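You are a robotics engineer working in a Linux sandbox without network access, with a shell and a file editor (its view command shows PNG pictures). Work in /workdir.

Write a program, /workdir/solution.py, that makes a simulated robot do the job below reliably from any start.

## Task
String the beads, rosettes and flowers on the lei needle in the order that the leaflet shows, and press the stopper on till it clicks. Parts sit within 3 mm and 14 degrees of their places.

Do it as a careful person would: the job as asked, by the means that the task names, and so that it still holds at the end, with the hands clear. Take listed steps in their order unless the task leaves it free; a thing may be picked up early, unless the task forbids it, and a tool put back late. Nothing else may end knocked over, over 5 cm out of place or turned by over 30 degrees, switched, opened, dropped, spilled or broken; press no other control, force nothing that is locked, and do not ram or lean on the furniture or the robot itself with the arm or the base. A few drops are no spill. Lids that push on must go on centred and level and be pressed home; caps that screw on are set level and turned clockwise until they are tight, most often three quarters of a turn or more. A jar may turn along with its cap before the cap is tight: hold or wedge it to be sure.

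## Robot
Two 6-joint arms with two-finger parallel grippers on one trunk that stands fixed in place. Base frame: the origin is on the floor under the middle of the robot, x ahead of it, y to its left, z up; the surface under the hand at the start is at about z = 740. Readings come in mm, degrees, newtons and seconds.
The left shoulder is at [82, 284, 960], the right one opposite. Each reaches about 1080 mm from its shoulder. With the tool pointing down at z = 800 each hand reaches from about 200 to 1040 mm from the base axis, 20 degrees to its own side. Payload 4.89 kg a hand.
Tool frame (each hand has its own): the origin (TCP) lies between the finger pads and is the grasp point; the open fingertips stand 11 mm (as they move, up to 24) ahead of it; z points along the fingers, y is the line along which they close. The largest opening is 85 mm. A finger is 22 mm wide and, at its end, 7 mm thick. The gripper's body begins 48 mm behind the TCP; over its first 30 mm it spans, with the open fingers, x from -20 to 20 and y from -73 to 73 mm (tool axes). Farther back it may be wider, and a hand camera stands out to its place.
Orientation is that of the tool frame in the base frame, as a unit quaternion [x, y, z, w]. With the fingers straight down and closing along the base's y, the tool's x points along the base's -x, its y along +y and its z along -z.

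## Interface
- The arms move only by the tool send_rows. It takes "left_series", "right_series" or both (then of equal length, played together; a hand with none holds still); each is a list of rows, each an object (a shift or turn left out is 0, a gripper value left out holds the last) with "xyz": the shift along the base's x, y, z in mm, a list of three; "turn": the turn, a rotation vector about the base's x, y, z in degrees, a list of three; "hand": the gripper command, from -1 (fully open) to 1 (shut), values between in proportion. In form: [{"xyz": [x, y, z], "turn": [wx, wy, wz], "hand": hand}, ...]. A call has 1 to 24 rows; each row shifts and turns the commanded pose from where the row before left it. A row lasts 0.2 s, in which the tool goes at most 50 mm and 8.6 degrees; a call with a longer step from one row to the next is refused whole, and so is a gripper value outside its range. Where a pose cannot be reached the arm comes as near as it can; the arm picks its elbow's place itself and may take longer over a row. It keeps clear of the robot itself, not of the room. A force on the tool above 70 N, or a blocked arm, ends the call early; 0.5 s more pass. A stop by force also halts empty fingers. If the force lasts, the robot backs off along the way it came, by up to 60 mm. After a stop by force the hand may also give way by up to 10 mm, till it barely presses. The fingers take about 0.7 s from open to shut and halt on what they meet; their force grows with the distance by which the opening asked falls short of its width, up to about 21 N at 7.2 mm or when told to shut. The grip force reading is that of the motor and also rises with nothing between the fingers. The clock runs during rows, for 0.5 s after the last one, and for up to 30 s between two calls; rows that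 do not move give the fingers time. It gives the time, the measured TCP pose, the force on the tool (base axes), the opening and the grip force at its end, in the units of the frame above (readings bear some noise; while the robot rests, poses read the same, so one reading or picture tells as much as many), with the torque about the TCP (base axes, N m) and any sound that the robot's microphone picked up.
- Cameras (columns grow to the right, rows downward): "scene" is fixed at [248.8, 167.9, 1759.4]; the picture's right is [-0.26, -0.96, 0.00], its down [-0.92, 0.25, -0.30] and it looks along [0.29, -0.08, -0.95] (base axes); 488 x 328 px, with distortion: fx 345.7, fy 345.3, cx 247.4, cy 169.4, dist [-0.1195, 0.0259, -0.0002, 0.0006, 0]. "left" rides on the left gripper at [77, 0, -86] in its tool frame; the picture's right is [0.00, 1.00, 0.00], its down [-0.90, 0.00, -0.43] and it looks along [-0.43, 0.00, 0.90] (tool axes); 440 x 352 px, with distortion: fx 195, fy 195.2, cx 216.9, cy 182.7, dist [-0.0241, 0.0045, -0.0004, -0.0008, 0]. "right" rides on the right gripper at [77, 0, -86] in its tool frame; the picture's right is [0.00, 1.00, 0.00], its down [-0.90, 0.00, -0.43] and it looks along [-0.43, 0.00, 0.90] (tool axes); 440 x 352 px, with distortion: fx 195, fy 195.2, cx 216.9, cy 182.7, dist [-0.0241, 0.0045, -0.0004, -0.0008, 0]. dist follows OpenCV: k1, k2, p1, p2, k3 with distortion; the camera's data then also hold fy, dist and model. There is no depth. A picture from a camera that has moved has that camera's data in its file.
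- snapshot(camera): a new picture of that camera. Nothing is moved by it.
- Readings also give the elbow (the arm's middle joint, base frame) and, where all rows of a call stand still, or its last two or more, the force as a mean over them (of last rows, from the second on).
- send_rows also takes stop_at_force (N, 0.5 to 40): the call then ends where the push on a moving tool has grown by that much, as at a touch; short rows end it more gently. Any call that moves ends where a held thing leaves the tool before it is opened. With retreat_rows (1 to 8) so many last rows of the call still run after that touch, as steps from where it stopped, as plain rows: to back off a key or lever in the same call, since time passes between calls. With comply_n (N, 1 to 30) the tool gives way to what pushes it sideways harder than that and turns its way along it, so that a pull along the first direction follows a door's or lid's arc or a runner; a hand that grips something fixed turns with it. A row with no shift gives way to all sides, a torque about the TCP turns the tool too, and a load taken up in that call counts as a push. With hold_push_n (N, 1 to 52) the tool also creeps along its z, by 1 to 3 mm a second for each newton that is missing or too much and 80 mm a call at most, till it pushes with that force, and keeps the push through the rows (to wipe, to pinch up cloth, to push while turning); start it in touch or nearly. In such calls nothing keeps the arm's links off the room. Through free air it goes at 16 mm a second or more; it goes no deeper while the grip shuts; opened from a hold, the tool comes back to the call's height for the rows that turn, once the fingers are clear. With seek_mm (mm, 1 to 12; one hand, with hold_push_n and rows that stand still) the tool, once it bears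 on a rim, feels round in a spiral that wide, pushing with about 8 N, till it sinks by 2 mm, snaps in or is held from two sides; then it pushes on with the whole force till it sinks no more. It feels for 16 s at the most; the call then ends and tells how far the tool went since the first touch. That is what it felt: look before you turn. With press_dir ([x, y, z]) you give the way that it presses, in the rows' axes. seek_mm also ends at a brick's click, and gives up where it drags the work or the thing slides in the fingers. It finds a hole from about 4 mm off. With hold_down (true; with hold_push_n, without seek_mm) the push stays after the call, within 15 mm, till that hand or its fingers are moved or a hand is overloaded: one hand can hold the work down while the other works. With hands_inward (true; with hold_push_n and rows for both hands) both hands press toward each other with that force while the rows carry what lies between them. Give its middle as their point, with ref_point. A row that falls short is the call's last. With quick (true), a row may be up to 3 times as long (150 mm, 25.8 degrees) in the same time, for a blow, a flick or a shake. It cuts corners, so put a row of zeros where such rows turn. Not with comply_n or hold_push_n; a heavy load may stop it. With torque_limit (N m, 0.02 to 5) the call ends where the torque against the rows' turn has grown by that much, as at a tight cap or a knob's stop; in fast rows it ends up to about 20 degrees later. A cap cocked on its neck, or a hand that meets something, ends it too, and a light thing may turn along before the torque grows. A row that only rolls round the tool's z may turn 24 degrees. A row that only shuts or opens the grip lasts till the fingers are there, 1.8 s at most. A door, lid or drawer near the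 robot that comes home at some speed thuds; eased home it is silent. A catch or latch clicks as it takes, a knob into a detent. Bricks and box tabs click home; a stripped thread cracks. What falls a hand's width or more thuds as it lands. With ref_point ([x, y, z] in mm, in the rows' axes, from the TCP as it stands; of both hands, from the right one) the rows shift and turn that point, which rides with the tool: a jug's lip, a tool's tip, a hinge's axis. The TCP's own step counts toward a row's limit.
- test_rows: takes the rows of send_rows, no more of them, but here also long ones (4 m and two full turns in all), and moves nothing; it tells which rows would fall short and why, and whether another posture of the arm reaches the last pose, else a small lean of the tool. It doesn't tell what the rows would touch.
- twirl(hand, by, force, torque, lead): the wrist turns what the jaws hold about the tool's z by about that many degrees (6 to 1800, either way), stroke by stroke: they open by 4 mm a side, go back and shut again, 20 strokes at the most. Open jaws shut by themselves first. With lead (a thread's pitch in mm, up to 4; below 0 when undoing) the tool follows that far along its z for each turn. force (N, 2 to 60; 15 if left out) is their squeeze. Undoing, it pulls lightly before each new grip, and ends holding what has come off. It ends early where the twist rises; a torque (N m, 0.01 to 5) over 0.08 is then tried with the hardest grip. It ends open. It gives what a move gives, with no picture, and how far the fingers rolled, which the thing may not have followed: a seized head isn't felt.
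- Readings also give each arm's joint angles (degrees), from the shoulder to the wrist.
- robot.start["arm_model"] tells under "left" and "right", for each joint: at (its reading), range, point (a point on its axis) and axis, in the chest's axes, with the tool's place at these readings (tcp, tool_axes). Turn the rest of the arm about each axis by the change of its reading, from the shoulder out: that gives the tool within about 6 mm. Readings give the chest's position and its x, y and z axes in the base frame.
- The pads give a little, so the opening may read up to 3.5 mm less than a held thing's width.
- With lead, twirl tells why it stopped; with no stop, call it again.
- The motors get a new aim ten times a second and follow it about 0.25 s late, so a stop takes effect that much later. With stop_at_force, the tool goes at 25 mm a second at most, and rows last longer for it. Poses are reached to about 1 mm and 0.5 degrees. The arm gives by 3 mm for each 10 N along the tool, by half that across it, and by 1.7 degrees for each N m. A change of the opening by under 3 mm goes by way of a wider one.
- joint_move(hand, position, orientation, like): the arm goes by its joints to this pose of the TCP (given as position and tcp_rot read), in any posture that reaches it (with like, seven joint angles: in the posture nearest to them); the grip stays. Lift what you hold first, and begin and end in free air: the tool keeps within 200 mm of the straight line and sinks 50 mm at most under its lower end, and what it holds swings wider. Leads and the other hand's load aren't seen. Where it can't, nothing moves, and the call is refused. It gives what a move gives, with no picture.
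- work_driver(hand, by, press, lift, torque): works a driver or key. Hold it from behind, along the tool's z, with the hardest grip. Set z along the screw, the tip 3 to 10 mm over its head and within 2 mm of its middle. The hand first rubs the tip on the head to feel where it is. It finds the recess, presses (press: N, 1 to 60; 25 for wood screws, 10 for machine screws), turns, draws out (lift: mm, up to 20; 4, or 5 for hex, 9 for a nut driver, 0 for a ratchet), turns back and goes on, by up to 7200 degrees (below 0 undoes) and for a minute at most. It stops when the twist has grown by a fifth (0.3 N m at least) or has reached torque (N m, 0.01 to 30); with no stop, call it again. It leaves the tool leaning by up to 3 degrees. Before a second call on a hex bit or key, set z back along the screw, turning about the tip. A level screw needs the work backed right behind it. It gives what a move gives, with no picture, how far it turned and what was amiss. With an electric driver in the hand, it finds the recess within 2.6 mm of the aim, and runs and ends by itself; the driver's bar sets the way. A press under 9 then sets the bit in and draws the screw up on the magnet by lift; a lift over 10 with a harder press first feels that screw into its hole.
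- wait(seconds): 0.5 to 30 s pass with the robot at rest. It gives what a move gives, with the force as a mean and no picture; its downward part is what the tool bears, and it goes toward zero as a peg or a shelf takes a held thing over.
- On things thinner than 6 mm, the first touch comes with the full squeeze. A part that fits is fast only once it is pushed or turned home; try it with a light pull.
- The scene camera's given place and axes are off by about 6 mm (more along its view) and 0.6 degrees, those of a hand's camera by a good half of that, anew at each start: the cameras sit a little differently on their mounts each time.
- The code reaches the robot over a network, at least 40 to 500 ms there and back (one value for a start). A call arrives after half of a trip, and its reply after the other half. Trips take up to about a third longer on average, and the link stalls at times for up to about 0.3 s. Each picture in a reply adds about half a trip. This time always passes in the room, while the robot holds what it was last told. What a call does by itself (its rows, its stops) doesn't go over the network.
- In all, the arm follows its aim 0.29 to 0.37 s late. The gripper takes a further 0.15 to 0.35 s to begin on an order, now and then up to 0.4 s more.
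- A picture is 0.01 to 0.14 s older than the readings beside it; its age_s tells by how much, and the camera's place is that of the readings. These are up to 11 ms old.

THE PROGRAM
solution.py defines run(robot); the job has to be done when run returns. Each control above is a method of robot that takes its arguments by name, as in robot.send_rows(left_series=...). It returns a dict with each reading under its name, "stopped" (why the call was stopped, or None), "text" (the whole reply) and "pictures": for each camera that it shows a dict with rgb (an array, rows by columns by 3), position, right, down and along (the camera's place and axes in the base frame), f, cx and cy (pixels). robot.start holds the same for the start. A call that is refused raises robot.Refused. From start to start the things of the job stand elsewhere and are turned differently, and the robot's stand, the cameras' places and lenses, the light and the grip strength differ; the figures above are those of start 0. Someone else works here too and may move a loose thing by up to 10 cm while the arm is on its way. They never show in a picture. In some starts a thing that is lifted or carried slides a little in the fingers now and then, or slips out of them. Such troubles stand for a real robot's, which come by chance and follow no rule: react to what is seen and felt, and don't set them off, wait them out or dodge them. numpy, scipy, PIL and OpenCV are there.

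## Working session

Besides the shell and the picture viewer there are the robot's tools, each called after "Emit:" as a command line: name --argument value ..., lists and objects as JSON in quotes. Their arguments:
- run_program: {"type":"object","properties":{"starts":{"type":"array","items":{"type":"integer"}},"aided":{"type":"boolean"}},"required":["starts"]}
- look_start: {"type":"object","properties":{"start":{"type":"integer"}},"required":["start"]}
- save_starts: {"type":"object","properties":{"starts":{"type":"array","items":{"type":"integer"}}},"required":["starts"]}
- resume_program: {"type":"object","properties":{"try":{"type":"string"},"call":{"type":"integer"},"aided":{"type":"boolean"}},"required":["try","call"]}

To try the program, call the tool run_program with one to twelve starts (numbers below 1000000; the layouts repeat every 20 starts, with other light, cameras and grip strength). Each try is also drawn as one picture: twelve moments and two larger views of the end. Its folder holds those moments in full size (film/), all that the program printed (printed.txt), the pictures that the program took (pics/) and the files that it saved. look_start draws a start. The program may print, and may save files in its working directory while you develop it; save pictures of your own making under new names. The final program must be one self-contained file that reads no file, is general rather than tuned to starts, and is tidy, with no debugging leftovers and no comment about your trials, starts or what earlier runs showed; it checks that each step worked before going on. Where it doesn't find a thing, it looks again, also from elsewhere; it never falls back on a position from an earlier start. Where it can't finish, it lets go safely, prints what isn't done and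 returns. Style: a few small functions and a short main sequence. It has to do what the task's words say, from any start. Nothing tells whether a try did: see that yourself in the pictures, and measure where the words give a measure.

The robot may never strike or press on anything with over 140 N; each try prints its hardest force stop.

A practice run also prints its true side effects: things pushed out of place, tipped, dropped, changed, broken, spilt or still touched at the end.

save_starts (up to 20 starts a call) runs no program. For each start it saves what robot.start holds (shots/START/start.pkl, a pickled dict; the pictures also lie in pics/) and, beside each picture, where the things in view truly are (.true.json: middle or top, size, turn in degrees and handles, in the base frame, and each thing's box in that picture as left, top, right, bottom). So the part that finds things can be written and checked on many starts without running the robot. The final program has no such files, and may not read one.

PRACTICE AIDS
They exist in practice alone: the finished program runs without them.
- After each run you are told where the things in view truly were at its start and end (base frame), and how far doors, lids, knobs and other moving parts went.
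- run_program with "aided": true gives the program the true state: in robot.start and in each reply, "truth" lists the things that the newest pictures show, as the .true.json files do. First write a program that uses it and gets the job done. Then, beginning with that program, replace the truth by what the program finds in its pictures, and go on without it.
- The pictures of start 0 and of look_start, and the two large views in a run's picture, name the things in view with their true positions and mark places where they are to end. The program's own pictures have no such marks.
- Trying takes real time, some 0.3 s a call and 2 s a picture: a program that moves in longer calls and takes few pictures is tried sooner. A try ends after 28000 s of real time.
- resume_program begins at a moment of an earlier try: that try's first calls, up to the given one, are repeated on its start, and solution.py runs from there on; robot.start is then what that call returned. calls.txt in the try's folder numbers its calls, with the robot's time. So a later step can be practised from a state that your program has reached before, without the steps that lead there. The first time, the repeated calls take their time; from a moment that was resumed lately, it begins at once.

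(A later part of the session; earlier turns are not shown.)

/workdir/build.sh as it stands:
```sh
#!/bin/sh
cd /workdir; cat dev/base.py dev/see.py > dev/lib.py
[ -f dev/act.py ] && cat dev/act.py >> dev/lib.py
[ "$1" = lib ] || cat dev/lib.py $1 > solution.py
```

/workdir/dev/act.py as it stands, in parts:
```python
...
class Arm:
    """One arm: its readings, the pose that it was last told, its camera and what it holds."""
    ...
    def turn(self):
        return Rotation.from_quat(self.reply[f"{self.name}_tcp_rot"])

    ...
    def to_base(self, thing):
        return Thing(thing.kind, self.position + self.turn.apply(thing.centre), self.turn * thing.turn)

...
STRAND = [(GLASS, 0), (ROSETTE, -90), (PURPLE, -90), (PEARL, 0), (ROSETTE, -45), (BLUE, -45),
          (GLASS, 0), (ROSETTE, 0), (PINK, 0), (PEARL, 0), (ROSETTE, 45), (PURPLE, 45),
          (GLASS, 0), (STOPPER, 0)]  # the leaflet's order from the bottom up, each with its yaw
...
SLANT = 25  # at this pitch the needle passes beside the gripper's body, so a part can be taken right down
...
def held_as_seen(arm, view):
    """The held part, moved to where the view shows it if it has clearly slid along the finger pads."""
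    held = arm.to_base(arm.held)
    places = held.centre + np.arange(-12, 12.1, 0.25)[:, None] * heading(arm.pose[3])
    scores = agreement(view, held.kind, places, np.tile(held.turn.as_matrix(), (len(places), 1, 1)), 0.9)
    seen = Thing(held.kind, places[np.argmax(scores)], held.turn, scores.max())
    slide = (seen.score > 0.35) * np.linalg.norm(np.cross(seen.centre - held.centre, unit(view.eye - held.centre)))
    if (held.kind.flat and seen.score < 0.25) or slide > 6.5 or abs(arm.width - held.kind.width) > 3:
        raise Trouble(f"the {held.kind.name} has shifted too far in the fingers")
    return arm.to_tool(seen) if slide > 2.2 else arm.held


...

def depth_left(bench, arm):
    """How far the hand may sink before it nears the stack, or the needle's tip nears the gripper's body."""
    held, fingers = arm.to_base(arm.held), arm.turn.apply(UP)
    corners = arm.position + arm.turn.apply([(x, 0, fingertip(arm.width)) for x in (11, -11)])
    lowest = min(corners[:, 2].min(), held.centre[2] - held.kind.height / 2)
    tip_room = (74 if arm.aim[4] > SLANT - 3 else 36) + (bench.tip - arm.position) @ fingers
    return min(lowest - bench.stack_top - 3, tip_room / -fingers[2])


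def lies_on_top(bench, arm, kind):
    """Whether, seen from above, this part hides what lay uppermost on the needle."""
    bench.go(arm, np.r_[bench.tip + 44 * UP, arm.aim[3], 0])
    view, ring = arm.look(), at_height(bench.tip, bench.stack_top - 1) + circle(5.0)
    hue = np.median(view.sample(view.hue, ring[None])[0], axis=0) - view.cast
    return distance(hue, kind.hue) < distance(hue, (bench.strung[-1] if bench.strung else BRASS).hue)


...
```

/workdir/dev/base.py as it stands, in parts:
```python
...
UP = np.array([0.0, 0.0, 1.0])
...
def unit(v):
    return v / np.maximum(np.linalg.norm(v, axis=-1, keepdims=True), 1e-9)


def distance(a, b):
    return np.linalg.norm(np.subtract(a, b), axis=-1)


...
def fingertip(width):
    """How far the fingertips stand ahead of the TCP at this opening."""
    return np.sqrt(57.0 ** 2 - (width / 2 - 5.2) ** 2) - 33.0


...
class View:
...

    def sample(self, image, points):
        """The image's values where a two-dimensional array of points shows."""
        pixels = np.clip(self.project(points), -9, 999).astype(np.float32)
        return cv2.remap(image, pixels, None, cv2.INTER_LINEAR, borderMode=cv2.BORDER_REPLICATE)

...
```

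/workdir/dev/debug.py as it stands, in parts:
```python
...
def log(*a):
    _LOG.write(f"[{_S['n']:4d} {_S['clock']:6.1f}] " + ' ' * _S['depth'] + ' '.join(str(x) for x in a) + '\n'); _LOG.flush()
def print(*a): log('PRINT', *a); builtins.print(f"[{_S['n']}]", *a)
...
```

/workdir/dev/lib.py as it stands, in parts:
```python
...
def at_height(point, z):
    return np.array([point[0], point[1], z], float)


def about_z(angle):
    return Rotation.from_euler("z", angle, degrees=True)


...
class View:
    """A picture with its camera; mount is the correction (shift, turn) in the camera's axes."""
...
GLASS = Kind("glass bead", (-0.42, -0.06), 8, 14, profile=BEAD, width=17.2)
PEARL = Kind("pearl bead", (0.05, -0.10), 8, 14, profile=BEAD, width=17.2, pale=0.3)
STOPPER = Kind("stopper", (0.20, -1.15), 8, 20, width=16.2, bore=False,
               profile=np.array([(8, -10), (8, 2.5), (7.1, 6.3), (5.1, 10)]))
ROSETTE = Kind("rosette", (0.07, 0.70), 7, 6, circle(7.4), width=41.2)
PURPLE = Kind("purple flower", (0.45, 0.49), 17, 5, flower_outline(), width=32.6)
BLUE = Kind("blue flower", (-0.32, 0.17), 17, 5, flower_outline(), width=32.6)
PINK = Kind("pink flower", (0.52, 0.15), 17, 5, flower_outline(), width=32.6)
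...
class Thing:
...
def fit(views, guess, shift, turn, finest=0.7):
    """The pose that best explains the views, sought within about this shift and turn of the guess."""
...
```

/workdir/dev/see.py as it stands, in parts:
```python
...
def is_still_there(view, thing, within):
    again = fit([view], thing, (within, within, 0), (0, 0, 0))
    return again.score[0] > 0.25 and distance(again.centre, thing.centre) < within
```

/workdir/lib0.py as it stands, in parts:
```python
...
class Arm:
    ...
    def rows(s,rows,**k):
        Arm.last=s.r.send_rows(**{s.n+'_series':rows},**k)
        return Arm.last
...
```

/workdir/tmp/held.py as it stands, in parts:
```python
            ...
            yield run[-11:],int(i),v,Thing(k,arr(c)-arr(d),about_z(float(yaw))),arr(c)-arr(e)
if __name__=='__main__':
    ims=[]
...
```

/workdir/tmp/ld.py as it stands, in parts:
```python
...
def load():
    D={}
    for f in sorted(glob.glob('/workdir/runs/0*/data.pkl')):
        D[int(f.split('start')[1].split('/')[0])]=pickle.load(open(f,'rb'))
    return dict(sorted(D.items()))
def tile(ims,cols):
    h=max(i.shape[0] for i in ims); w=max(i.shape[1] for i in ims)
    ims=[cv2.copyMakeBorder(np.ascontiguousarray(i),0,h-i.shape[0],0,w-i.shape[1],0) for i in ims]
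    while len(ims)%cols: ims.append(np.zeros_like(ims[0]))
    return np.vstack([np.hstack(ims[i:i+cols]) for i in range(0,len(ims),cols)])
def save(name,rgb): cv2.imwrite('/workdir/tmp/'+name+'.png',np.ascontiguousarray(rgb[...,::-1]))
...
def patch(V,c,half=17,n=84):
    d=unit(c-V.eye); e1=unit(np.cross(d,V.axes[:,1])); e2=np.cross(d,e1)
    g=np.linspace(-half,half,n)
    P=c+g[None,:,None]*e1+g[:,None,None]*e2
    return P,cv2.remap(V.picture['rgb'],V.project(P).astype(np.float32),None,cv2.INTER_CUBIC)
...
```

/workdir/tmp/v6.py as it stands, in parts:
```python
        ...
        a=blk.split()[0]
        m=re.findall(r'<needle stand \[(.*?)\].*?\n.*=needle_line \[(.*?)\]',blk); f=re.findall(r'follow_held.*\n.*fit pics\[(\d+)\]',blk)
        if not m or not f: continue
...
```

Emit:
run_program --starts '[20,24,25,26,29,30,31,33]' --aided true

```text
start 20: the program ran to its end; ended at 789 s after 504 calls; force stops 0; side effects: none; picture: runs/017_start20/film.png
truly, at the start (base frame, mm): glass bead middle [755.0, 250.0, 747.0], turned -38.0 degrees; ribbon rosette middle [670.0, 198.0, 762.0], turned -73.0 degrees; lei flower middle [570.0, -261.0, 761.0], turned -56.0 degrees; pearl bead middle [513.0, -122.0, 757.0], turned 63.0 degrees; ribbon rosette middle [670.0, 290.0, 762.0], turned -22.0 degrees; lei flower middle [670.0, -176.0, 761.0], turned -5.0 degrees; glass bead middle [500.0, 267.0, 757.0], turned -78.0 degrees; ribbon rosette middle [570.0, 198.0, 762.0], turned 29.0 degrees; lei flower middle [570.0, -176.0, 761.0], turned 46.0 degrees; pearl bead middle [470.0, 118.0, 747.0], turned -109.0 degrees; ribbon rosette middle [570.0, 290.0, 762.0], turned 80.0 degrees; lei flower middle [670.0, -261.0, 761.0],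 turned 97.0 degrees; glass bead middle [670.0, 358.0, 748.0], turned 173.0 degrees; needle stopper middle [737.0, -276.0, 760.0], turned -40.0 degrees; strand petal board middle [620.0, -193.0, 751.0], turned -90.0 degrees; lei needle stand middle [610.0, 10.0, 820.0], turned -90.0 degrees
truly, at the end (base frame, mm): ribbon rosette middle [610.0, 10.0, 835.0], turned 1.0 degrees; lei flower middle [610.0, 9.0, 791.0], turned 2.0 degrees; ribbon rosette middle [611.0, 9.0, 860.0], turned 42.0 degrees; lei flower middle [610.0, 9.0, 816.0], turned -44.0 degrees; glass bead middle [611.0, 10.0, 875.0], turned -82.0 degrees; ribbon rosette middle [611.0, 9.0, 810.0], turned -36.0 degrees; lei flower middle [610.0, 10.0, 841.0], turned 89.0 degrees; ribbon rosette middle [611.0, 9.0, 786.0], turned -88.0 degrees; lei flower middle [611.0, 10.0, 865.0], turned 133.0 degrees; needle stopper middle [611.0, 10.0, 895.0], turned -35.0 degrees; strand rosette board middle [619.0, 213.0, 751.0], turned -90.0 degrees; strand petal board middle [620.0, -193.0, 751.0], turned -90.0 degrees

start 24: the program ran to its end; ended at 890 s after 535 calls; force stops 0; side effects: none; picture: runs/017_start24/film.png
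truly, at the start (base frame, mm): glass bead middle [757.0, 127.0, 748.0], turned 100.0 degrees; ribbon rosette middle [670.0, 199.0, 762.0], turned -73.0 degrees; lei flower middle [570.0, -261.0, 761.0], turned -56.0 degrees; pearl bead middle [485.0, -303.0, 747.0], turned 143.0 degrees; ribbon rosette middle [670.0, 291.0, 762.0], turned -22.0 degrees; lei flower middle [670.0, -176.0, 762.0], turned -5.0 degrees; glass bead middle [614.0, 388.0, 747.0], turned -170.0 degrees; ribbon rosette middle [570.0, 199.0, 762.0], turned 29.0 degrees; lei flower middle [570.0, -176.0, 761.0], turned 46.0 degrees; pearl bead middle [711.0, -57.0, 749.0], turned 154.0 degrees; ribbon rosette middle [570.0, 291.0, 762.0], turned 80.0 degrees; lei flower middle [670.0, -261.0, 761.0], turned 97.0 degrees; glass bead middle [755.0, 275.0, 747.0], turned 145.0 degrees; needle stopper middle [464.0, -17.0, 750.0], turned -70.0 degrees; strand petal board middle [620.0, -193.0, 751.0], turned -90.0 degrees; lei needle stand middle [610.0, 10.0, 820.0], turned -90.0 degrees
truly, at the end (base frame, mm): ribbon rosette middle [611.0, 9.0, 786.0], turned -89.0 degrees; lei flower middle [611.0, 9.0, 791.0], turned 1.0 degrees; ribbon rosette middle [611.0, 9.0, 860.0], turned 45.0 degrees; lei flower middle [611.0, 9.0, 816.0], turned -46.0 degrees; glass bead middle [611.0, 9.0, 776.0], turned -175.0 degrees; ribbon rosette middle [611.0, 9.0, 835.0], turned 1.0 degrees; lei flower middle [611.0, 9.0, 841.0], turned 91.0 degrees; ribbon rosette middle [611.0, 9.0, 810.0], turned -46.0 degrees; lei flower middle [611.0, 10.0, 865.0], turned 135.0 degrees; glass bead middle [611.0, 9.0, 875.0], turned 144.0 degrees; needle stopper middle [611.0, 9.0, 895.0], turned -65.0 degrees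; strand rosette board middle [620.0, 213.0, 751.0], turned -90.0 degrees; strand petal board middle [620.0, -192.0, 751.0], turned -90.0 degrees

start 25: the program ran to its end; ended at 1015 s after 502 calls; force stops 0; side effects: none; picture: runs/017_start25/film.png
truly, at the start (base frame, mm): glass bead middle [436.0, 260.0, 749.0], turned -122.0 degrees; ribbon rosette middle [620.0, 248.0, 762.0], turned -73.0 degrees; lei flower middle [520.0, -210.0, 761.0], turned -56.0 degrees; pearl bead middle [645.0, 9.0, 750.0], turned 59.0 degrees; ribbon rosette middle [620.0, 341.0, 762.0], turned -22.0 degrees; lei flower middle [620.0, -125.0, 761.0], turned -5.0 degrees; glass bead middle [610.0, 440.0, 747.0], turned 10.0 degrees; ribbon rosette middle [520.0, 249.0, 762.0], turned 29.0 degrees; lei flower middle [520.0, -125.0, 761.0], turned 46.0 degrees; pearl bead middle [411.0, 165.0, 747.0], turned 128.0 degrees; ribbon rosette middle [520.0, 341.0, 762.0], turned 80.0 degrees; lei flower middle [620.0, -210.0, 761.0], turned 97.0 degrees; glass bead middle [488.0, 102.0, 750.0], turned -92.0 degrees; needle stopper middle [539.0, -23.0, 760.0], turned -80.0 degrees; strand petal board middle [570.0, -143.0, 751.0], turned -90.0 degrees; lei needle stand middle [560.0, 60.0, 820.0], turned -90.0 degrees
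truly, at the end (base frame, mm): ribbon rosette middle [560.0, 63.0, 860.0], turned 44.0 degrees; lei flower middle [560.0, 62.0, 791.0], turned 4.0 degrees; ribbon rosette middle [560.0, 63.0, 835.0], turned 0.0 degrees; lei flower middle [560.0, 63.0, 816.0], turned -41.0 degrees; ribbon rosette middle [560.0, 63.0, 786.0], turned -83.0 degrees; lei flower middle [560.0, 63.0, 841.0], turned 90.0 degrees; ribbon rosette middle [560.0, 63.0, 810.0], turned -44.0 degrees; lei flower middle [560.0, 62.0, 865.0], turned 136.0 degrees; glass bead middle [560.0, 63.0, 875.0], turned -74.0 degrees; needle stopper middle [560.0, 62.0, 895.0], turned -127.0 degrees; strand rosette board middle [570.0, 263.0, 751.0], turned -90.0 degrees; strand petal board middle [570.0, -143.0, 751.0], turned -90.0 degrees; lei needle stand middle [560.0, 62.0, 820.0], turned -90.0 degrees; strand cutting mat middle [570.0, 61.0, 741.0], turned -90.0 degrees

start 26: the program ran to its end; ended at 825 s after 484 calls; force stops 0; side effects: none; picture: runs/017_start26/film.png
truly, at the start (base frame, mm): glass bead middle [562.0, 47.0, 747.0], turned 34.0 degrees; ribbon rosette middle [770.0, 148.0, 762.0], turned -73.0 degrees; lei flower middle [670.0, -310.0, 761.0], turned -56.0 degrees; pearl bead middle [816.0, -162.0, 757.0], turned 126.0 degrees; ribbon rosette middle [770.0, 240.0, 762.0], turned -22.0 degrees; lei flower middle [770.0, -225.0, 761.0], turned -5.0 degrees; glass bead middle [804.0, 64.0, 757.0], turned -171.0 degrees; ribbon rosette middle [670.0, 148.0, 762.0], turned 29.0 degrees; lei flower middle [670.0, -225.0, 761.0], turned 46.0 degrees; pearl bead middle [562.0, -159.0, 747.0], turned 54.0 degrees; ribbon rosette middle [670.0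, 240.0, 762.0], turned 80.0 degrees; lei flower middle [770.0, -310.0, 761.0], turned 97.0 degrees; glass bead middle [587.0, -45.0, 747.0], turned -76.0 degrees; needle stopper middle [829.0, -78.0, 753.0], turned 166.0 degrees; strand petal board middle [720.0, -243.0, 751.0], turned -90.0 degrees; strand rosette board middle [720.0, 163.0, 751.0], turned -90.0 degrees
truly, at the end (base frame, mm): glass bead middle [711.0, -40.0, 776.0], turned 19.0 degrees; ribbon rosette middle [711.0, -39.0, 860.0], turned 47.0 degrees; lei flower middle [711.0, -40.0, 791.0], turned 0.0 degrees; pearl bead middle [711.0, -40.0, 801.0], turned 113.0 degrees; ribbon rosette middle [711.0, -39.0, 835.0], turned -3.0 degrees; lei flower middle [711.0, -40.0, 816.0], turned -45.0 degrees; glass bead middle [711.0, -40.0, 875.0], turned -163.0 degrees; ribbon rosette middle [711.0, -40.0, 811.0], turned -45.0 degrees; lei flower middle [711.0, -40.0, 841.0], turned 89.0 degrees; ribbon rosette middle [711.0, -40.0, 786.0], turned -90.0 degrees; lei flower middle [711.0, -40.0, 866.0], turned 137.0 degrees; glass bead middle [711.0, -39.0, 825.0], turned -54.0 degrees; needle stopper middle [711.0, -40.0, 895.0], turned 158.0 degrees; strand petal board middle [720.0, -243.0, 751.0], turned -90.0 degrees; strand rosette board middle [720.0, 163.0, 751.0], turned -90.0 degrees; lei needle stand middle [711.0, -40.0, 820.0], turned -90.0 degrees

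start 29: the program ran to its end; ended at 809 s after 510 calls; force stops 0; side effects: none; picture: runs/017_start29/film.png
truly, at the start (base frame, mm): glass bead middle [506.0, -191.0, 747.0], turned 10.0 degrees; ribbon rosette middle [720.0, 98.0, 762.0], turned -73.0 degrees; lei flower middle [620.0, -361.0, 761.0], turned -56.0 degrees; pearl bead middle [676.0, -448.0, 747.0], turned -111.0 degrees; ribbon rosette middle [720.0, 190.0, 762.0], turned -22.0 degrees; lei flower middle [720.0, -276.0, 761.0], turned -5.0 degrees; glass bead middle [507.0, 40.0, 747.0], turned 38.0 degrees; ribbon rosette middle [620.0, 99.0, 762.0], turned 29.0 degrees; lei flower middle [620.0, -276.0, 761.0], turned 46.0 degrees; pearl bead middle [533.0, -267.0, 747.0], turned 125.0 degrees; ribbon rosette middle [620.0, 191.0, 762.0], turned 80.0 degrees; lei flower middle [720.0, -361.0, 761.0], turned 97.0 degrees; glass bead middle [741.0, -93.0, 750.0], turned -105.0 degrees; needle stopper middle [575.0, -157.0, 752.0], turned -160.0 degrees; strand rosette board middle [670.0, 113.0, 751.0], turned -90.0 degrees; lei needle stand middle [660.0, -90.0, 820.0], turned -90.0 degrees
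truly, at the end (base frame, mm): glass bead middle [660.0, -92.0, 825.0], turned 33.0 degrees; ribbon rosette middle [660.0, -92.0, 835.0], turned 0.0 degrees; lei flower middle [660.0, -92.0, 865.0], turned -44.0 degrees; pearl bead middle [660.0, -93.0, 801.0], turned -119.0 degrees; ribbon rosette middle [660.0, -92.0, 786.0], turned -89.0 degrees; lei flower middle [659.0, -92.0, 816.0], turned -49.0 degrees; glass bead middle [660.0, -93.0, 776.0], turned -14.0 degrees; ribbon rosette middle [660.0, -93.0, 811.0], turned -46.0 degrees; lei flower middle [660.0, -92.0, 841.0], turned 90.0 degrees; pearl bead middle [660.0, -92.0, 850.0], turned 125.0 degrees; ribbon rosette middle [660.0, -92.0, 860.0], turned 46.0 degrees; lei flower middle [660.0, -92.0, 791.0], turned -179.0 degrees; glass bead middle [660.0, -92.0, 875.0], turned 109.0 degrees; needle stopper middle [660.0, -92.0, 895.0], turned -64.0 degrees; strand petal board middle [670.0, -294.0, 751.0], turned -90.0 degrees; strand rosette board middle [670.0, 112.0, 751.0], turned -90.0 degrees

start 30: the program ran to its end; ended at 834 s after 479 calls; force stops 0; side effects: none; picture: runs/017_start30/film.png
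truly, at the start (base frame, mm): glass bead middle [469.0, 135.0, 747.0], turned 92.0 degrees; ribbon rosette middle [670.0, 148.0, 762.0], turned -73.0 degrees; lei flower middle [570.0, -310.0, 761.0], turned -56.0 degrees; pearl bead middle [636.0, -116.0, 757.0], turned 121.0 degrees; ribbon rosette middle [670.0, 240.0, 762.0], turned -22.0 degrees; lei flower middle [670.0, -225.0, 761.0], turned -5.0 degrees; glass bead middle [653.0, 309.0, 747.0], turned -71.0 degrees; ribbon rosette middle [570.0, 149.0, 762.0], turned 29.0 degrees; lei flower middle [570.0, -225.0, 761.0], turned 46.0 degrees; pearl bead middle [482.0, -4.0, 747.0], turned 44.0 degrees; ribbon rosette middle [570.0, 241.0, 762.0], turned 80.0 degrees; lei flower middle [670.0, -310.0, 761.0], turned 97.0 degrees; glass bead middle [518.0, 308.0, 747.0], turned 54.0 degrees; needle stopper middle [477.0, -345.0, 750.0], turned -144.0 degrees; lei needle stand middle [610.0, -40.0, 820.0], turned -90.0 degrees; strand cutting mat middle [620.0, -40.0, 741.0], turned -90.0 degrees
truly, at the end (base frame, mm): glass bead middle [610.0, -40.0, 825.0], turned 89.0 degrees; ribbon rosette middle [610.0, -40.0, 835.0], turned -1.0 degrees; lei flower middle [610.0, -40.0, 791.0], turned 0.0 degrees; pearl bead middle [610.0, -40.0, 801.0], turned 172.0 degrees; ribbon rosette middle [610.0, -39.0, 860.0], turned 44.0 degrees; lei flower middle [609.0, -40.0, 816.0], turned -44.0 degrees; glass bead middle [610.0, -40.0, 776.0], turned 35.0 degrees; ribbon rosette middle [610.0, -40.0, 786.0], turned 92.0 degrees; lei flower middle [609.0, -39.0, 841.0], turned 89.0 degrees; ribbon rosette middle [610.0, -40.0, 810.0], turned -44.0 degrees; lei flower middle [609.0, -40.0, 865.0], turned 136.0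 degrees; glass bead middle [610.0, -40.0, 875.0], turned 144.0 degrees; needle stopper middle [610.0, -40.0, 895.0], turned -140.0 degrees; strand petal board middle [620.0, -243.0, 751.0], turned -90.0 degrees; strand rosette board middle [620.0, 163.0, 751.0], turned -90.0 degrees; lei needle stand middle [610.0, -40.0, 820.0], turned -90.0 degrees

start 31: the program ran to its end; ended at 935 s after 543 calls; force stops 0; side effects: none; picture: runs/017_start31/film.png
truly, at the start (base frame, mm): glass bead middle [845.0, 77.0, 749.0], turned 120.0 degrees; ribbon rosette middle [770.0, 199.0, 762.0], turned -73.0 degrees; lei flower middle [670.0, -261.0, 761.0], turned -56.0 degrees; pearl bead middle [753.0, -359.0, 747.0], turned 52.0 degrees; ribbon rosette middle [770.0, 291.0, 762.0], turned -22.0 degrees; lei flower middle [770.0, -176.0, 761.0], turned -5.0 degrees; glass bead middle [798.0, 68.0, 750.0], turned 164.0 degrees; ribbon rosette middle [670.0, 199.0, 762.0], turned 29.0 degrees; lei flower middle [670.0, -176.0, 761.0], turned 46.0 degrees; pearl bead middle [819.0, 12.0, 750.0], turned 126.0 degrees; ribbon rosette middle [670.0, 291.0, 762.0], turned 80.0 degrees; lei flower middle [770.0, -261.0, 761.0], turned 97.0 degrees; glass bead middle [559.0, 77.0, 747.0], turned 103.0 degrees; needle stopper middle [561.0, -43.0, 750.0], turned 36.0 degrees; strand petal board middle [720.0, -193.0, 751.0], turned -90.0 degrees; strand rosette board middle [720.0, 213.0, 751.0], turned -90.0 degrees
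truly, at the end (base frame, mm): glass bead middle [711.0, 9.0, 776.0], turned -122.0 degrees; ribbon rosette middle [710.0, 10.0, 860.0], turned 45.0 degrees; lei flower middle [710.0, 10.0, 791.0], turned -1.0 degrees; ribbon rosette middle [711.0, 9.0, 835.0], turned 0.0 degrees; lei flower middle [711.0, 10.0, 816.0], turned -46.0 degrees; glass bead middle [710.0, 10.0, 875.0], turned -114.0 degrees; ribbon rosette middle [711.0, 9.0, 786.0], turned -91.0 degrees; lei flower middle [710.0, 9.0, 841.0], turned 93.0 degrees; pearl bead middle [711.0, 9.0, 801.0], turned 150.0 degrees; ribbon rosette middle [710.0, 9.0, 810.0], turned -46.0 degrees; lei flower middle [710.0, 10.0, 865.0], turned 134.0 degrees; needle stopper middle [710.0, 10.0, 895.0], turned 41.0 degrees; strand rosette board middle [720.0, 213.0, 751.0], turned -90.0 degrees; strand petal board middle [720.0, -193.0, 751.0], turned -90.0 degrees
[196] Trying again: the rosette has moved.

start 33: the program ran to its end; ended at 976 s after 502 calls; force stops 0; side effects: none; picture: runs/017_start33/film.png
truly, at the start (base frame, mm): glass bead middle [868.0, 43.0, 757.0], turned 178.0 degrees; ribbon rosette middle [820.0, 148.0, 762.0], turned -73.0 degrees; lei flower middle [720.0, -311.0, 761.0], turned -56.0 degrees; pearl bead middle [883.0, -41.0, 750.0], turned 121.0 degrees; ribbon rosette middle [820.0, 240.0, 762.0], turned -22.0 degrees; lei flower middle [820.0, -226.0, 761.0], turned -5.0 degrees; glass bead middle [871.0, 317.0, 747.0], turned -71.0 degrees; ribbon rosette middle [720.0, 148.0, 762.0], turned 29.0 degrees; lei flower middle [720.0, -226.0, 761.0], turned 46.0 degrees; pearl bead middle [688.0, -405.0, 747.0], turned 33.0 degrees; ribbon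 rosette middle [720.0, 240.0, 762.0], turned 80.0 degrees; lei flower middle [820.0, -311.0, 761.0], turned 97.0 degrees; glass bead middle [624.0, 238.0, 747.0], turned -123.0 degrees; needle stopper middle [652.0, -313.0, 760.0], turned 70.0 degrees; strand rosette board middle [770.0, 163.0, 751.0], turned -90.0 degrees; strand petal board middle [770.0, -243.0, 751.0], turned -90.0 degrees
truly, at the end (base frame, mm): glass bead middle [760.0, -42.0, 875.0], turned 173.0 degrees; ribbon rosette middle [760.0, -42.0, 860.0], turned 45.0 degrees; lei flower middle [759.0, -42.0, 791.0], turned -2.0 degrees; pearl bead middle [760.0, -41.0, 801.0], turned 110.0 degrees; ribbon rosette middle [759.0, -41.0, 835.0], turned 0.0 degrees; lei flower middle [759.0, -42.0, 816.0], turned -47.0 degrees; glass bead middle [759.0, -42.0, 776.0], turned -54.0 degrees; ribbon rosette middle [759.0, -41.0, 810.0], turned -46.0 degrees; lei flower middle [759.0, -41.0, 841.0], turned 90.0 degrees; ribbon rosette middle [759.0, -42.0, 786.0], turned 88.0 degrees; lei flower middle [760.0, -41.0, 865.0], turned 135.0 degrees; glass bead middle [760.0, -41.0, 825.0], turned -114.0 degrees; needle stopper middle [760.0, -41.0, 895.0], turned 75.0 degrees; strand petal board middle [770.0, -243.0, 751.0], turned -90.0 degrees; strand rosette board middle [769.0, 163.0, 751.0], turned -90.0 degrees; lei needle stand middle [760.0, -41.0, 820.0], turned -90.0 degrees
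```

```bash
cd /workdir; cp dev/act.py tmp/act_v4.py; cat > tmp/sum.py <<'E'
import pickle,re,numpy as np,sys,os
def wrap(a,p): return (a+p/2)%p-p/2
for run in sys.argv[1:]:
    P=pickle.load(open(f'{run}/pics.pkl','rb'))['pics']; L=open(f'{run}/log.txt').read(); out=[]
    for blk in L.split('] thread  ')[1:]:
        want=float(blk.split()[1]); body=blk.split('lies_on_top')[0]
        m=re.findall(r'fit pics\[(\d+)\] <needle stand',body)
        name=re.search(r'lies_on_top +\w+ (\w+)',blk)
        if not m or not name: out.append('??'); continue
        name=name.group(1); pokes=len(re.findall(r"> [lr] (?:1\d|2\d) \{'stop_at_force': 3.5",body)); s=f"{name[:2]}{'' if pokes==1 else f'[{pokes}]'}"
        F=re.findall(r"\{'stop_at_force': 6\}.*?F \[(.*?)\](.*)",body)
        if F:
            f=np.array(F[0][0].split(),float); h=np.hypot(f[0],f[1])
            if h>2 or 'STOP' in F[0][1]: s+=f" F{h:.1f}{'S' if 'STOP' in F[0][1] else ''}"
        if name in('rosette','purple','blue','pink') and 'truth' in P[0]:
            per=180 if name=='rosette' else 90; key='rosette' if per==180 else 'flower'
            def top(i):
                T=[t for t in P[i]['truth'] if key in t['name'] and 'board' not in t['name'] and t['centre'][2]>780]
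                return max(T,key=lambda t:t['centre'][2]) if T else None
            a,b=top(int(m[-1])),top(int(m[-1])+pokes)
            if a and b: s+=f" {wrap(a['yaw']-want,per):+.0f}>{wrap(b['yaw']-want,per):+.0f}"
        out.append(s)
    print(run[-7:],'|'.join(out),'snap' if 'snap' in L else 'NOSNAP',L.count('thud'),L.strip().split('\n')[-1][-22:])
E
python tmp/sum.py runs/017_* runs/015_start2[23]; grep -B8 "PRINT" runs/017_start31/log.txt | cut -c1-200
```

```text
start20 gl|ro -1>+2|pu -1>+0|pe|ro -2>+6|bl +1>-1|gl|ro +0>+0|pi +1>+1|pe|ro -3>-2|pu +0>-1|gl|st snap 0 u 70.181282677 rss 265
start24 gl|ro +0>-1|pu +0>+0|pe F0.8S|ro F3.7 +1>-1|bl +0>+0|gl F2.4|ro +0>+0|pi +2>+1|pe|ro F2.7 +0>+0|pu +0>+0|gl|st snap 0 81298039100001 rss 273
start25 gl|ro F2.5 +0>+4|pu +0>-1|pe F2.1|ro +0>+1|bl F2.9 +0>+4|gl|ro F3.1 +0>+0|pi +0>+0|pe|ro +0>-1|pu -1>+1|gl|st snap 0 17756639999999 rss 268
start26 gl|ro -1>+0|pu -1>+1|pe|ro +0>+0|bl F3.0 -1>-1|gl|ro F2.2 +1>-3|pi +0>+0|pe|ro +0>+0|pu F2.1 +0>+0|gl|st snap 0 u 68.292301572 rss 264
start29 gl|ro -3>+0|pu[2] +0>+0|pe|ro +1>-1|bl[2] +0>-5|gl F2.4|ro F2.3 +0>+0|pi +1>+0|pe[2]|ro +1>+0|pu +1>+0|gl|st snap 0 u 74.575539216 rss 273
start30 gl|ro +0>+3|pu +0>+0|pe|ro -1>+1|bl +0>+0|gl|ro +0>+0|pi -1>+0|pe|ro -1>+0|pu +0>+1|gl|st snap 0 u 69.396607553 rss 265
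start31 gl|ro F0.6S +2>-2|pu +0>+0|pe F2.1|ro[2] +1>-1|bl +1>-1|gl|ro +0>+0|pi F3.1 +0>-1|pe|ro[2] +0>+0|pu +0>-1|gl|st snap 0 58933189400001 rss 278
start33 gl|ro +0>-1|pu +0>+0|pe|ro +1>+0|bl +1>-1|gl|ro F3.0 -1>+0|pi +0>+0|pe|ro F2.3 +0>-1|pu +0>+0|gl|st snap 0 34257801999999 rss 268
start22 gl|ro F3.3 +2>-1|pu -1>+0|pe|ro +2>+2|bl +0>+1|gl|ro +0>+0|pi +0>+0|pe|ro +0>+0|pu -1>-1|gl|st NOSNAP 0  102.361163918 rss 306
start23 gl|ro F3.0S +0>+4|pu F2.6 +0>-2|pe F2.5|ro +0>+1|bl +1>+0|gl|ro F2.3 +0>+3|pi[6] +0>+0|pe|ro -2>+0|pu +0>+0|gl|st snap 0 u 76.901461163 rss 301
[ 190  342.8]      > l 6  [745.2 378.3 829.9] F [-0.2  0.   1. ] w 85.3 0.0 
[ 192  344.8]      > l 4  [660.6 375.4 828.6] F [0.7 0.3 1. ] w 85.3 0.1 
[ 193  344.8]  =inspect pics[61, 62, 63] <rosette [670.17 289.51 762.83] ax[0. 0. 1.] yaw-99 s[1.08 0.8  0.64]> TRUE err[ 0.17 -0.49  0.83] yaw80.0 tilt0 gain 0.051
[ 193  344.8]  pick  left <rosette [670.17 289.51 762.83] ax[0. 0. 1.] yaw-99 s[1.08 0.8  0.64]>
[ 193  344.8]   =choose_grip [[669.07 282.78 777.44  80.7   25.  ],41.2]
[ 194  349.2]      > l 11  [666.3 268.5 806.2] F [ 0.3 -0.2  0.9] w 53.2 0.2 
[ 195  350.6]      > l 3  [667.8 276.6 789.8] F [0.7 0.5 0.6] w 53.2 0.1 
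[ 196  350.6]   fit pics[64] <rosette [669.42 286.42 762.83] ax[0. 0. 1.] yaw-99 s[0.57]> d [-0.75 -3.09  0.  ] TRUE err[-0.58 -3.58  0.83] yaw80.0 tilt0
[ 196  350.6] PRINT Trying again: the rosette has moved.
```

```bash
cd /workdir && grep -B9 -A3 "PRINT" runs/013_start34/log.txt | cut -c1-190; grep -l "left the tool" runs/*/log.txt; python - <<'E'
import pickle
P=pickle.load(open('runs/013_start34/pics.pkl','rb'))['pics']; seen=set()
for p in P:
    for t in p['truth']:
        k=tuple(round(x/6) for x in t['centre'][:2])
        if 'flower' in t['name'] and t['centre'][2]<770 and k not in seen: seen.add(k); print(p['id'],p['call'],t['centre'],t['tilt'])
E
```

```text
[ 284  470.8]      > r 6 {'stop_at_force': 4} [ 570.  -226.6  781.7] F [ 0.  -0.2  0.6] w 45.2 0.1 
[ 285  472.7]      > r 2  [ 569.9 -226.4  781.9] F [-0.6  1.1 -0.1] w 32.6 21.9 
[ 286  474.4]      > r 4  [ 569.8 -226.2  795.2] F [-0.1 -0.5 -0.1] w 32.6 21.9 
[ 287  476.1]      > r 4  [ 569.2 -226.3  821.9] F [ 0.1  0.5 -0.5] w 32.6 21.4 
[ 287  476.1]  =held <pink flower [-0.13  0.   19.43] ax[-0. -0. -1.] yaw-135 s0.0>
[ 287  476.1] thread  right 0
[ 287  476.1]  set_on_needle  right 0
[ 287  476.1]   find_needle  right 45.0488332673354
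[ 288  478.5]       > r 9  [638.6 -93.4 907.6] F [-0.5  0.5 -0.4] w 0.0 16.8 STOP stopped in row 8 (right hand): the held thing left the tool;
[ 288  478.5] PRINT Trying again: the right hand was held up on its way.
[ 288  478.5] clear_hands 
[ 288  478.5]  set_down  right
[ 289  482.1]      > r 13  [ 354.4 -221.   800.2] F [ 0.4  0.1 -0.6] w 0.0 17.1 
runs/013_start34/log.txt
0 2 [570.0, -310.0, 761.0] 0
0 2 [670.0, -225.0, 761.0] 0
0 2 [570.0, -225.0, 761.0] 0
0 2 [670.0, -310.0, 761.0] 0
88 297 [593.0, -181.0, 752.0] 0
```

```bash
cd /workdir/tmp && cat > top.py <<'E'
from ld import *
import re,os
KINDS={k.name:k for k in (GLASS,PEARL,STOPPER,ROSETTE,PURPLE,BLUE,PINK)}
def arr(s): return np.array(s.split(),float)
def tops(runs):
    for run in runs:
        if not os.path.exists(run+'/pics.pkl'): continue
        D=pickle.load(open(run+'/pics.pkl','rb')); L=open(run+'/log.txt').read(); P=D['pics']
        if 'truth' not in P[0]: continue
        calls={p['call']:p for p in P}
        for m in re.finditer(r"lies_on_top +(left|right) ([a-z ]+)\n(?:.*>.*\n)*\[ *(\d+) .*=lies_on_top (\w+)",L):
            a,name,call,res=m.groups(); k=KINDS[name]; p=calls[int(call)]
            st=re.findall(r"<needle stand \[(.*?)\]",L[:m.start()])
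            yield run[-11:],View(p,D['mount'][a],k.width+12,D['cast'][a]),k,arr(st[-1]),res=='True',p['truth']
if __name__=='__main__':
    E={}; ims=[]
    for run,v,k,st,res,T in tops(sorted(glob.glob('../runs/01[3457]*'))):
        if not(k.flat and res): continue
        key='rosette' if k is ROSETTE else 'flower'; per=180 if k is ROSETTE else 90
        T=[t for t in T if key in t['name'] and 'board' not in t['name'] and t['centre'][2]>780]
        if not T: continue
        t=max(T,key=lambda t:t['centre'][2]); z=t['centre'][2]
        res=[]
        for off in (0,15,-15):
            f=fit([v],Thing(k,at_height(st,z),about_z(t['yaw']+off)),(2,2,0),(0,0,25))
            res.append(wrap(f.yaw-t['yaw'],per))
        E.setdefault((key,round(z/5)*5),[]).append(res+[f.score[0]])
        if len(ims)<8: ims.append(patch(v,at_height(st,z),40,200)[1])
    for k,e in sorted(E.items()):
        e=np.array(e); print(k,len(e),'mean',e[:,:3].mean().round(1),'sd',e[:,:3].std().round(1),'max',np.abs(e[:,:3]).max().round(1),'smin',e[:,3].min().round(2))
    save('a',tile(ims,4))
E
python top.py
```

```text
('flower', 790) 19 mean 0.5 sd 0.7 max 2.3 smin 0.6
('flower', 815) 18 mean 0.3 sd 1.8 max 4.5 smin 0.54
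('flower', 840) 18 mean -1.0 sd 1.2 max 3.7 smin 0.61
('flower', 865) 18 mean 0.8 sd 0.8 max 2.3 smin 0.63
('rosette', 785) 19 mean -5.4 sd 74.0 max 89.4 smin 0.54
('rosette', 810) 18 mean 3.0 sd 67.5 max 85.0 smin 0.53
('rosette', 835) 18 mean 12.9 sd 55.8 max 84.9 smin 0.6
('rosette', 860) 18 mean 44.4 sd 16.1 max 75.2 smin 0.65
```

View /workdir/tmp/a.png

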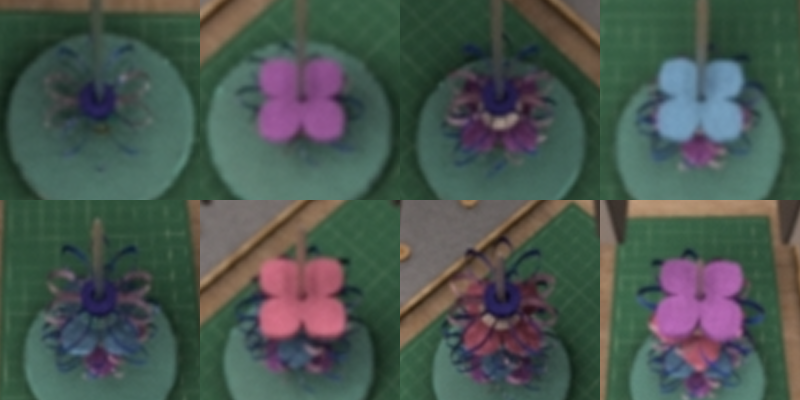

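```bash
cd /workdir && python - <<'E'
s=open('dev/act.py').read()
def rep(a,b):
    global s
    assert s.count(a)==1,a
    s=s.replace(a,b)
a=s.index("def depth_left"); b=s.index("def lies_on_top")
s=s[:a]+'''def depth_left(bench, arm):
    """How far the hand may sink before the part or a finger nears the stack, or the tip nears the gripper's body."""
    held, fingers = arm.to_base(arm.held), arm.turn.apply(UP)
    corners = arm.position + arm.turn.apply([(x, 0, fingertip(arm.width)) for x in (11, -11)])
    under_fingers = bench.stack_top - GLASS.height * (held.kind is ROSETTE)  # round a rosette they pass the bead
    tip_room = (74 if arm.aim[4] > SLANT - 3 else 36) + (bench.tip - arm.position) @ fingers
    return min(held.centre[2] - held.kind.height / 2 - bench.stack_top - 1.5,
               corners[:, 2].min() - under_fingers - 3, tip_room / -fingers[2])


'''+s[b:]
rep('''    slide = (seen.score > 0.35) * np.linalg.norm(np.cross(seen.centre - held.centre, unit(view.eye - held.centre)))
''','''    slide = view.apart(seen.centre, held.centre) if seen.score > 0.35 else 0
''')
open('dev/act.py','w').write(s)
s=open('dev/see.py').read()
rep("distance(again.centre, thing.centre) < within","view.apart(again.centre, thing.centre) < within")
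open('dev/see.py','w').write(s)
s=open('dev/base.py').read()
rep('''    def sample(self, image, points):''','''    def apart(self, a, b):
        """The distance between two points across the line of sight."""
        return np.linalg.norm(np.cross(a - b, unit(self.eye - b)))

    def sample(self, image, points):''')
open('dev/base.py','w').write(s)
E
cat > tmp/tail_drop.py <<'E'

# drop injection: each listed part is let go once somewhere on its way to the needle
_send = Arm.send; _dropped = set(); _rng = None
def _dsend(s, rows, **options):
    global _rng
    b = _S['bench']; _rng = _rng or np.random.default_rng(int(s.robot.start['left_position'][0] * 10))
    i = len(b.strung)
    if s.held and not options and len(rows) > 5 and _S['in'] == 'approach_needle' and i not in _dropped and (s.held.kind.flat or _rng.random() < 0.4):
        _dropped.add(i); k = int(_rng.integers(1, min(len(rows), 22))); rows = [dict(r) for r in rows[:k + 2]]
        rows[max(k - 2, 0)]['hand'] = 1 - 2 * (s.width + 20) / 85; held, s.held = s.held, None
        _send(s, rows); _send(s, [{'hand': 1.0}, {}]); s.aim, s.held = s.pose, held
        log('INJECT drop', held.kind.name, s.position); return _send(s, [{}])
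    if s.held and _S['in'] == 'approach_needle': _dropped.add(i)
    return _send(s, rows, **options)
Arm.send = _dsend
STRAND_ALL = STRAND
E
./build.sh "dev/debug.py tmp/tail_drop.py"; python -c "import solution" && rm -f log.txt
```

```text
(no output)
```

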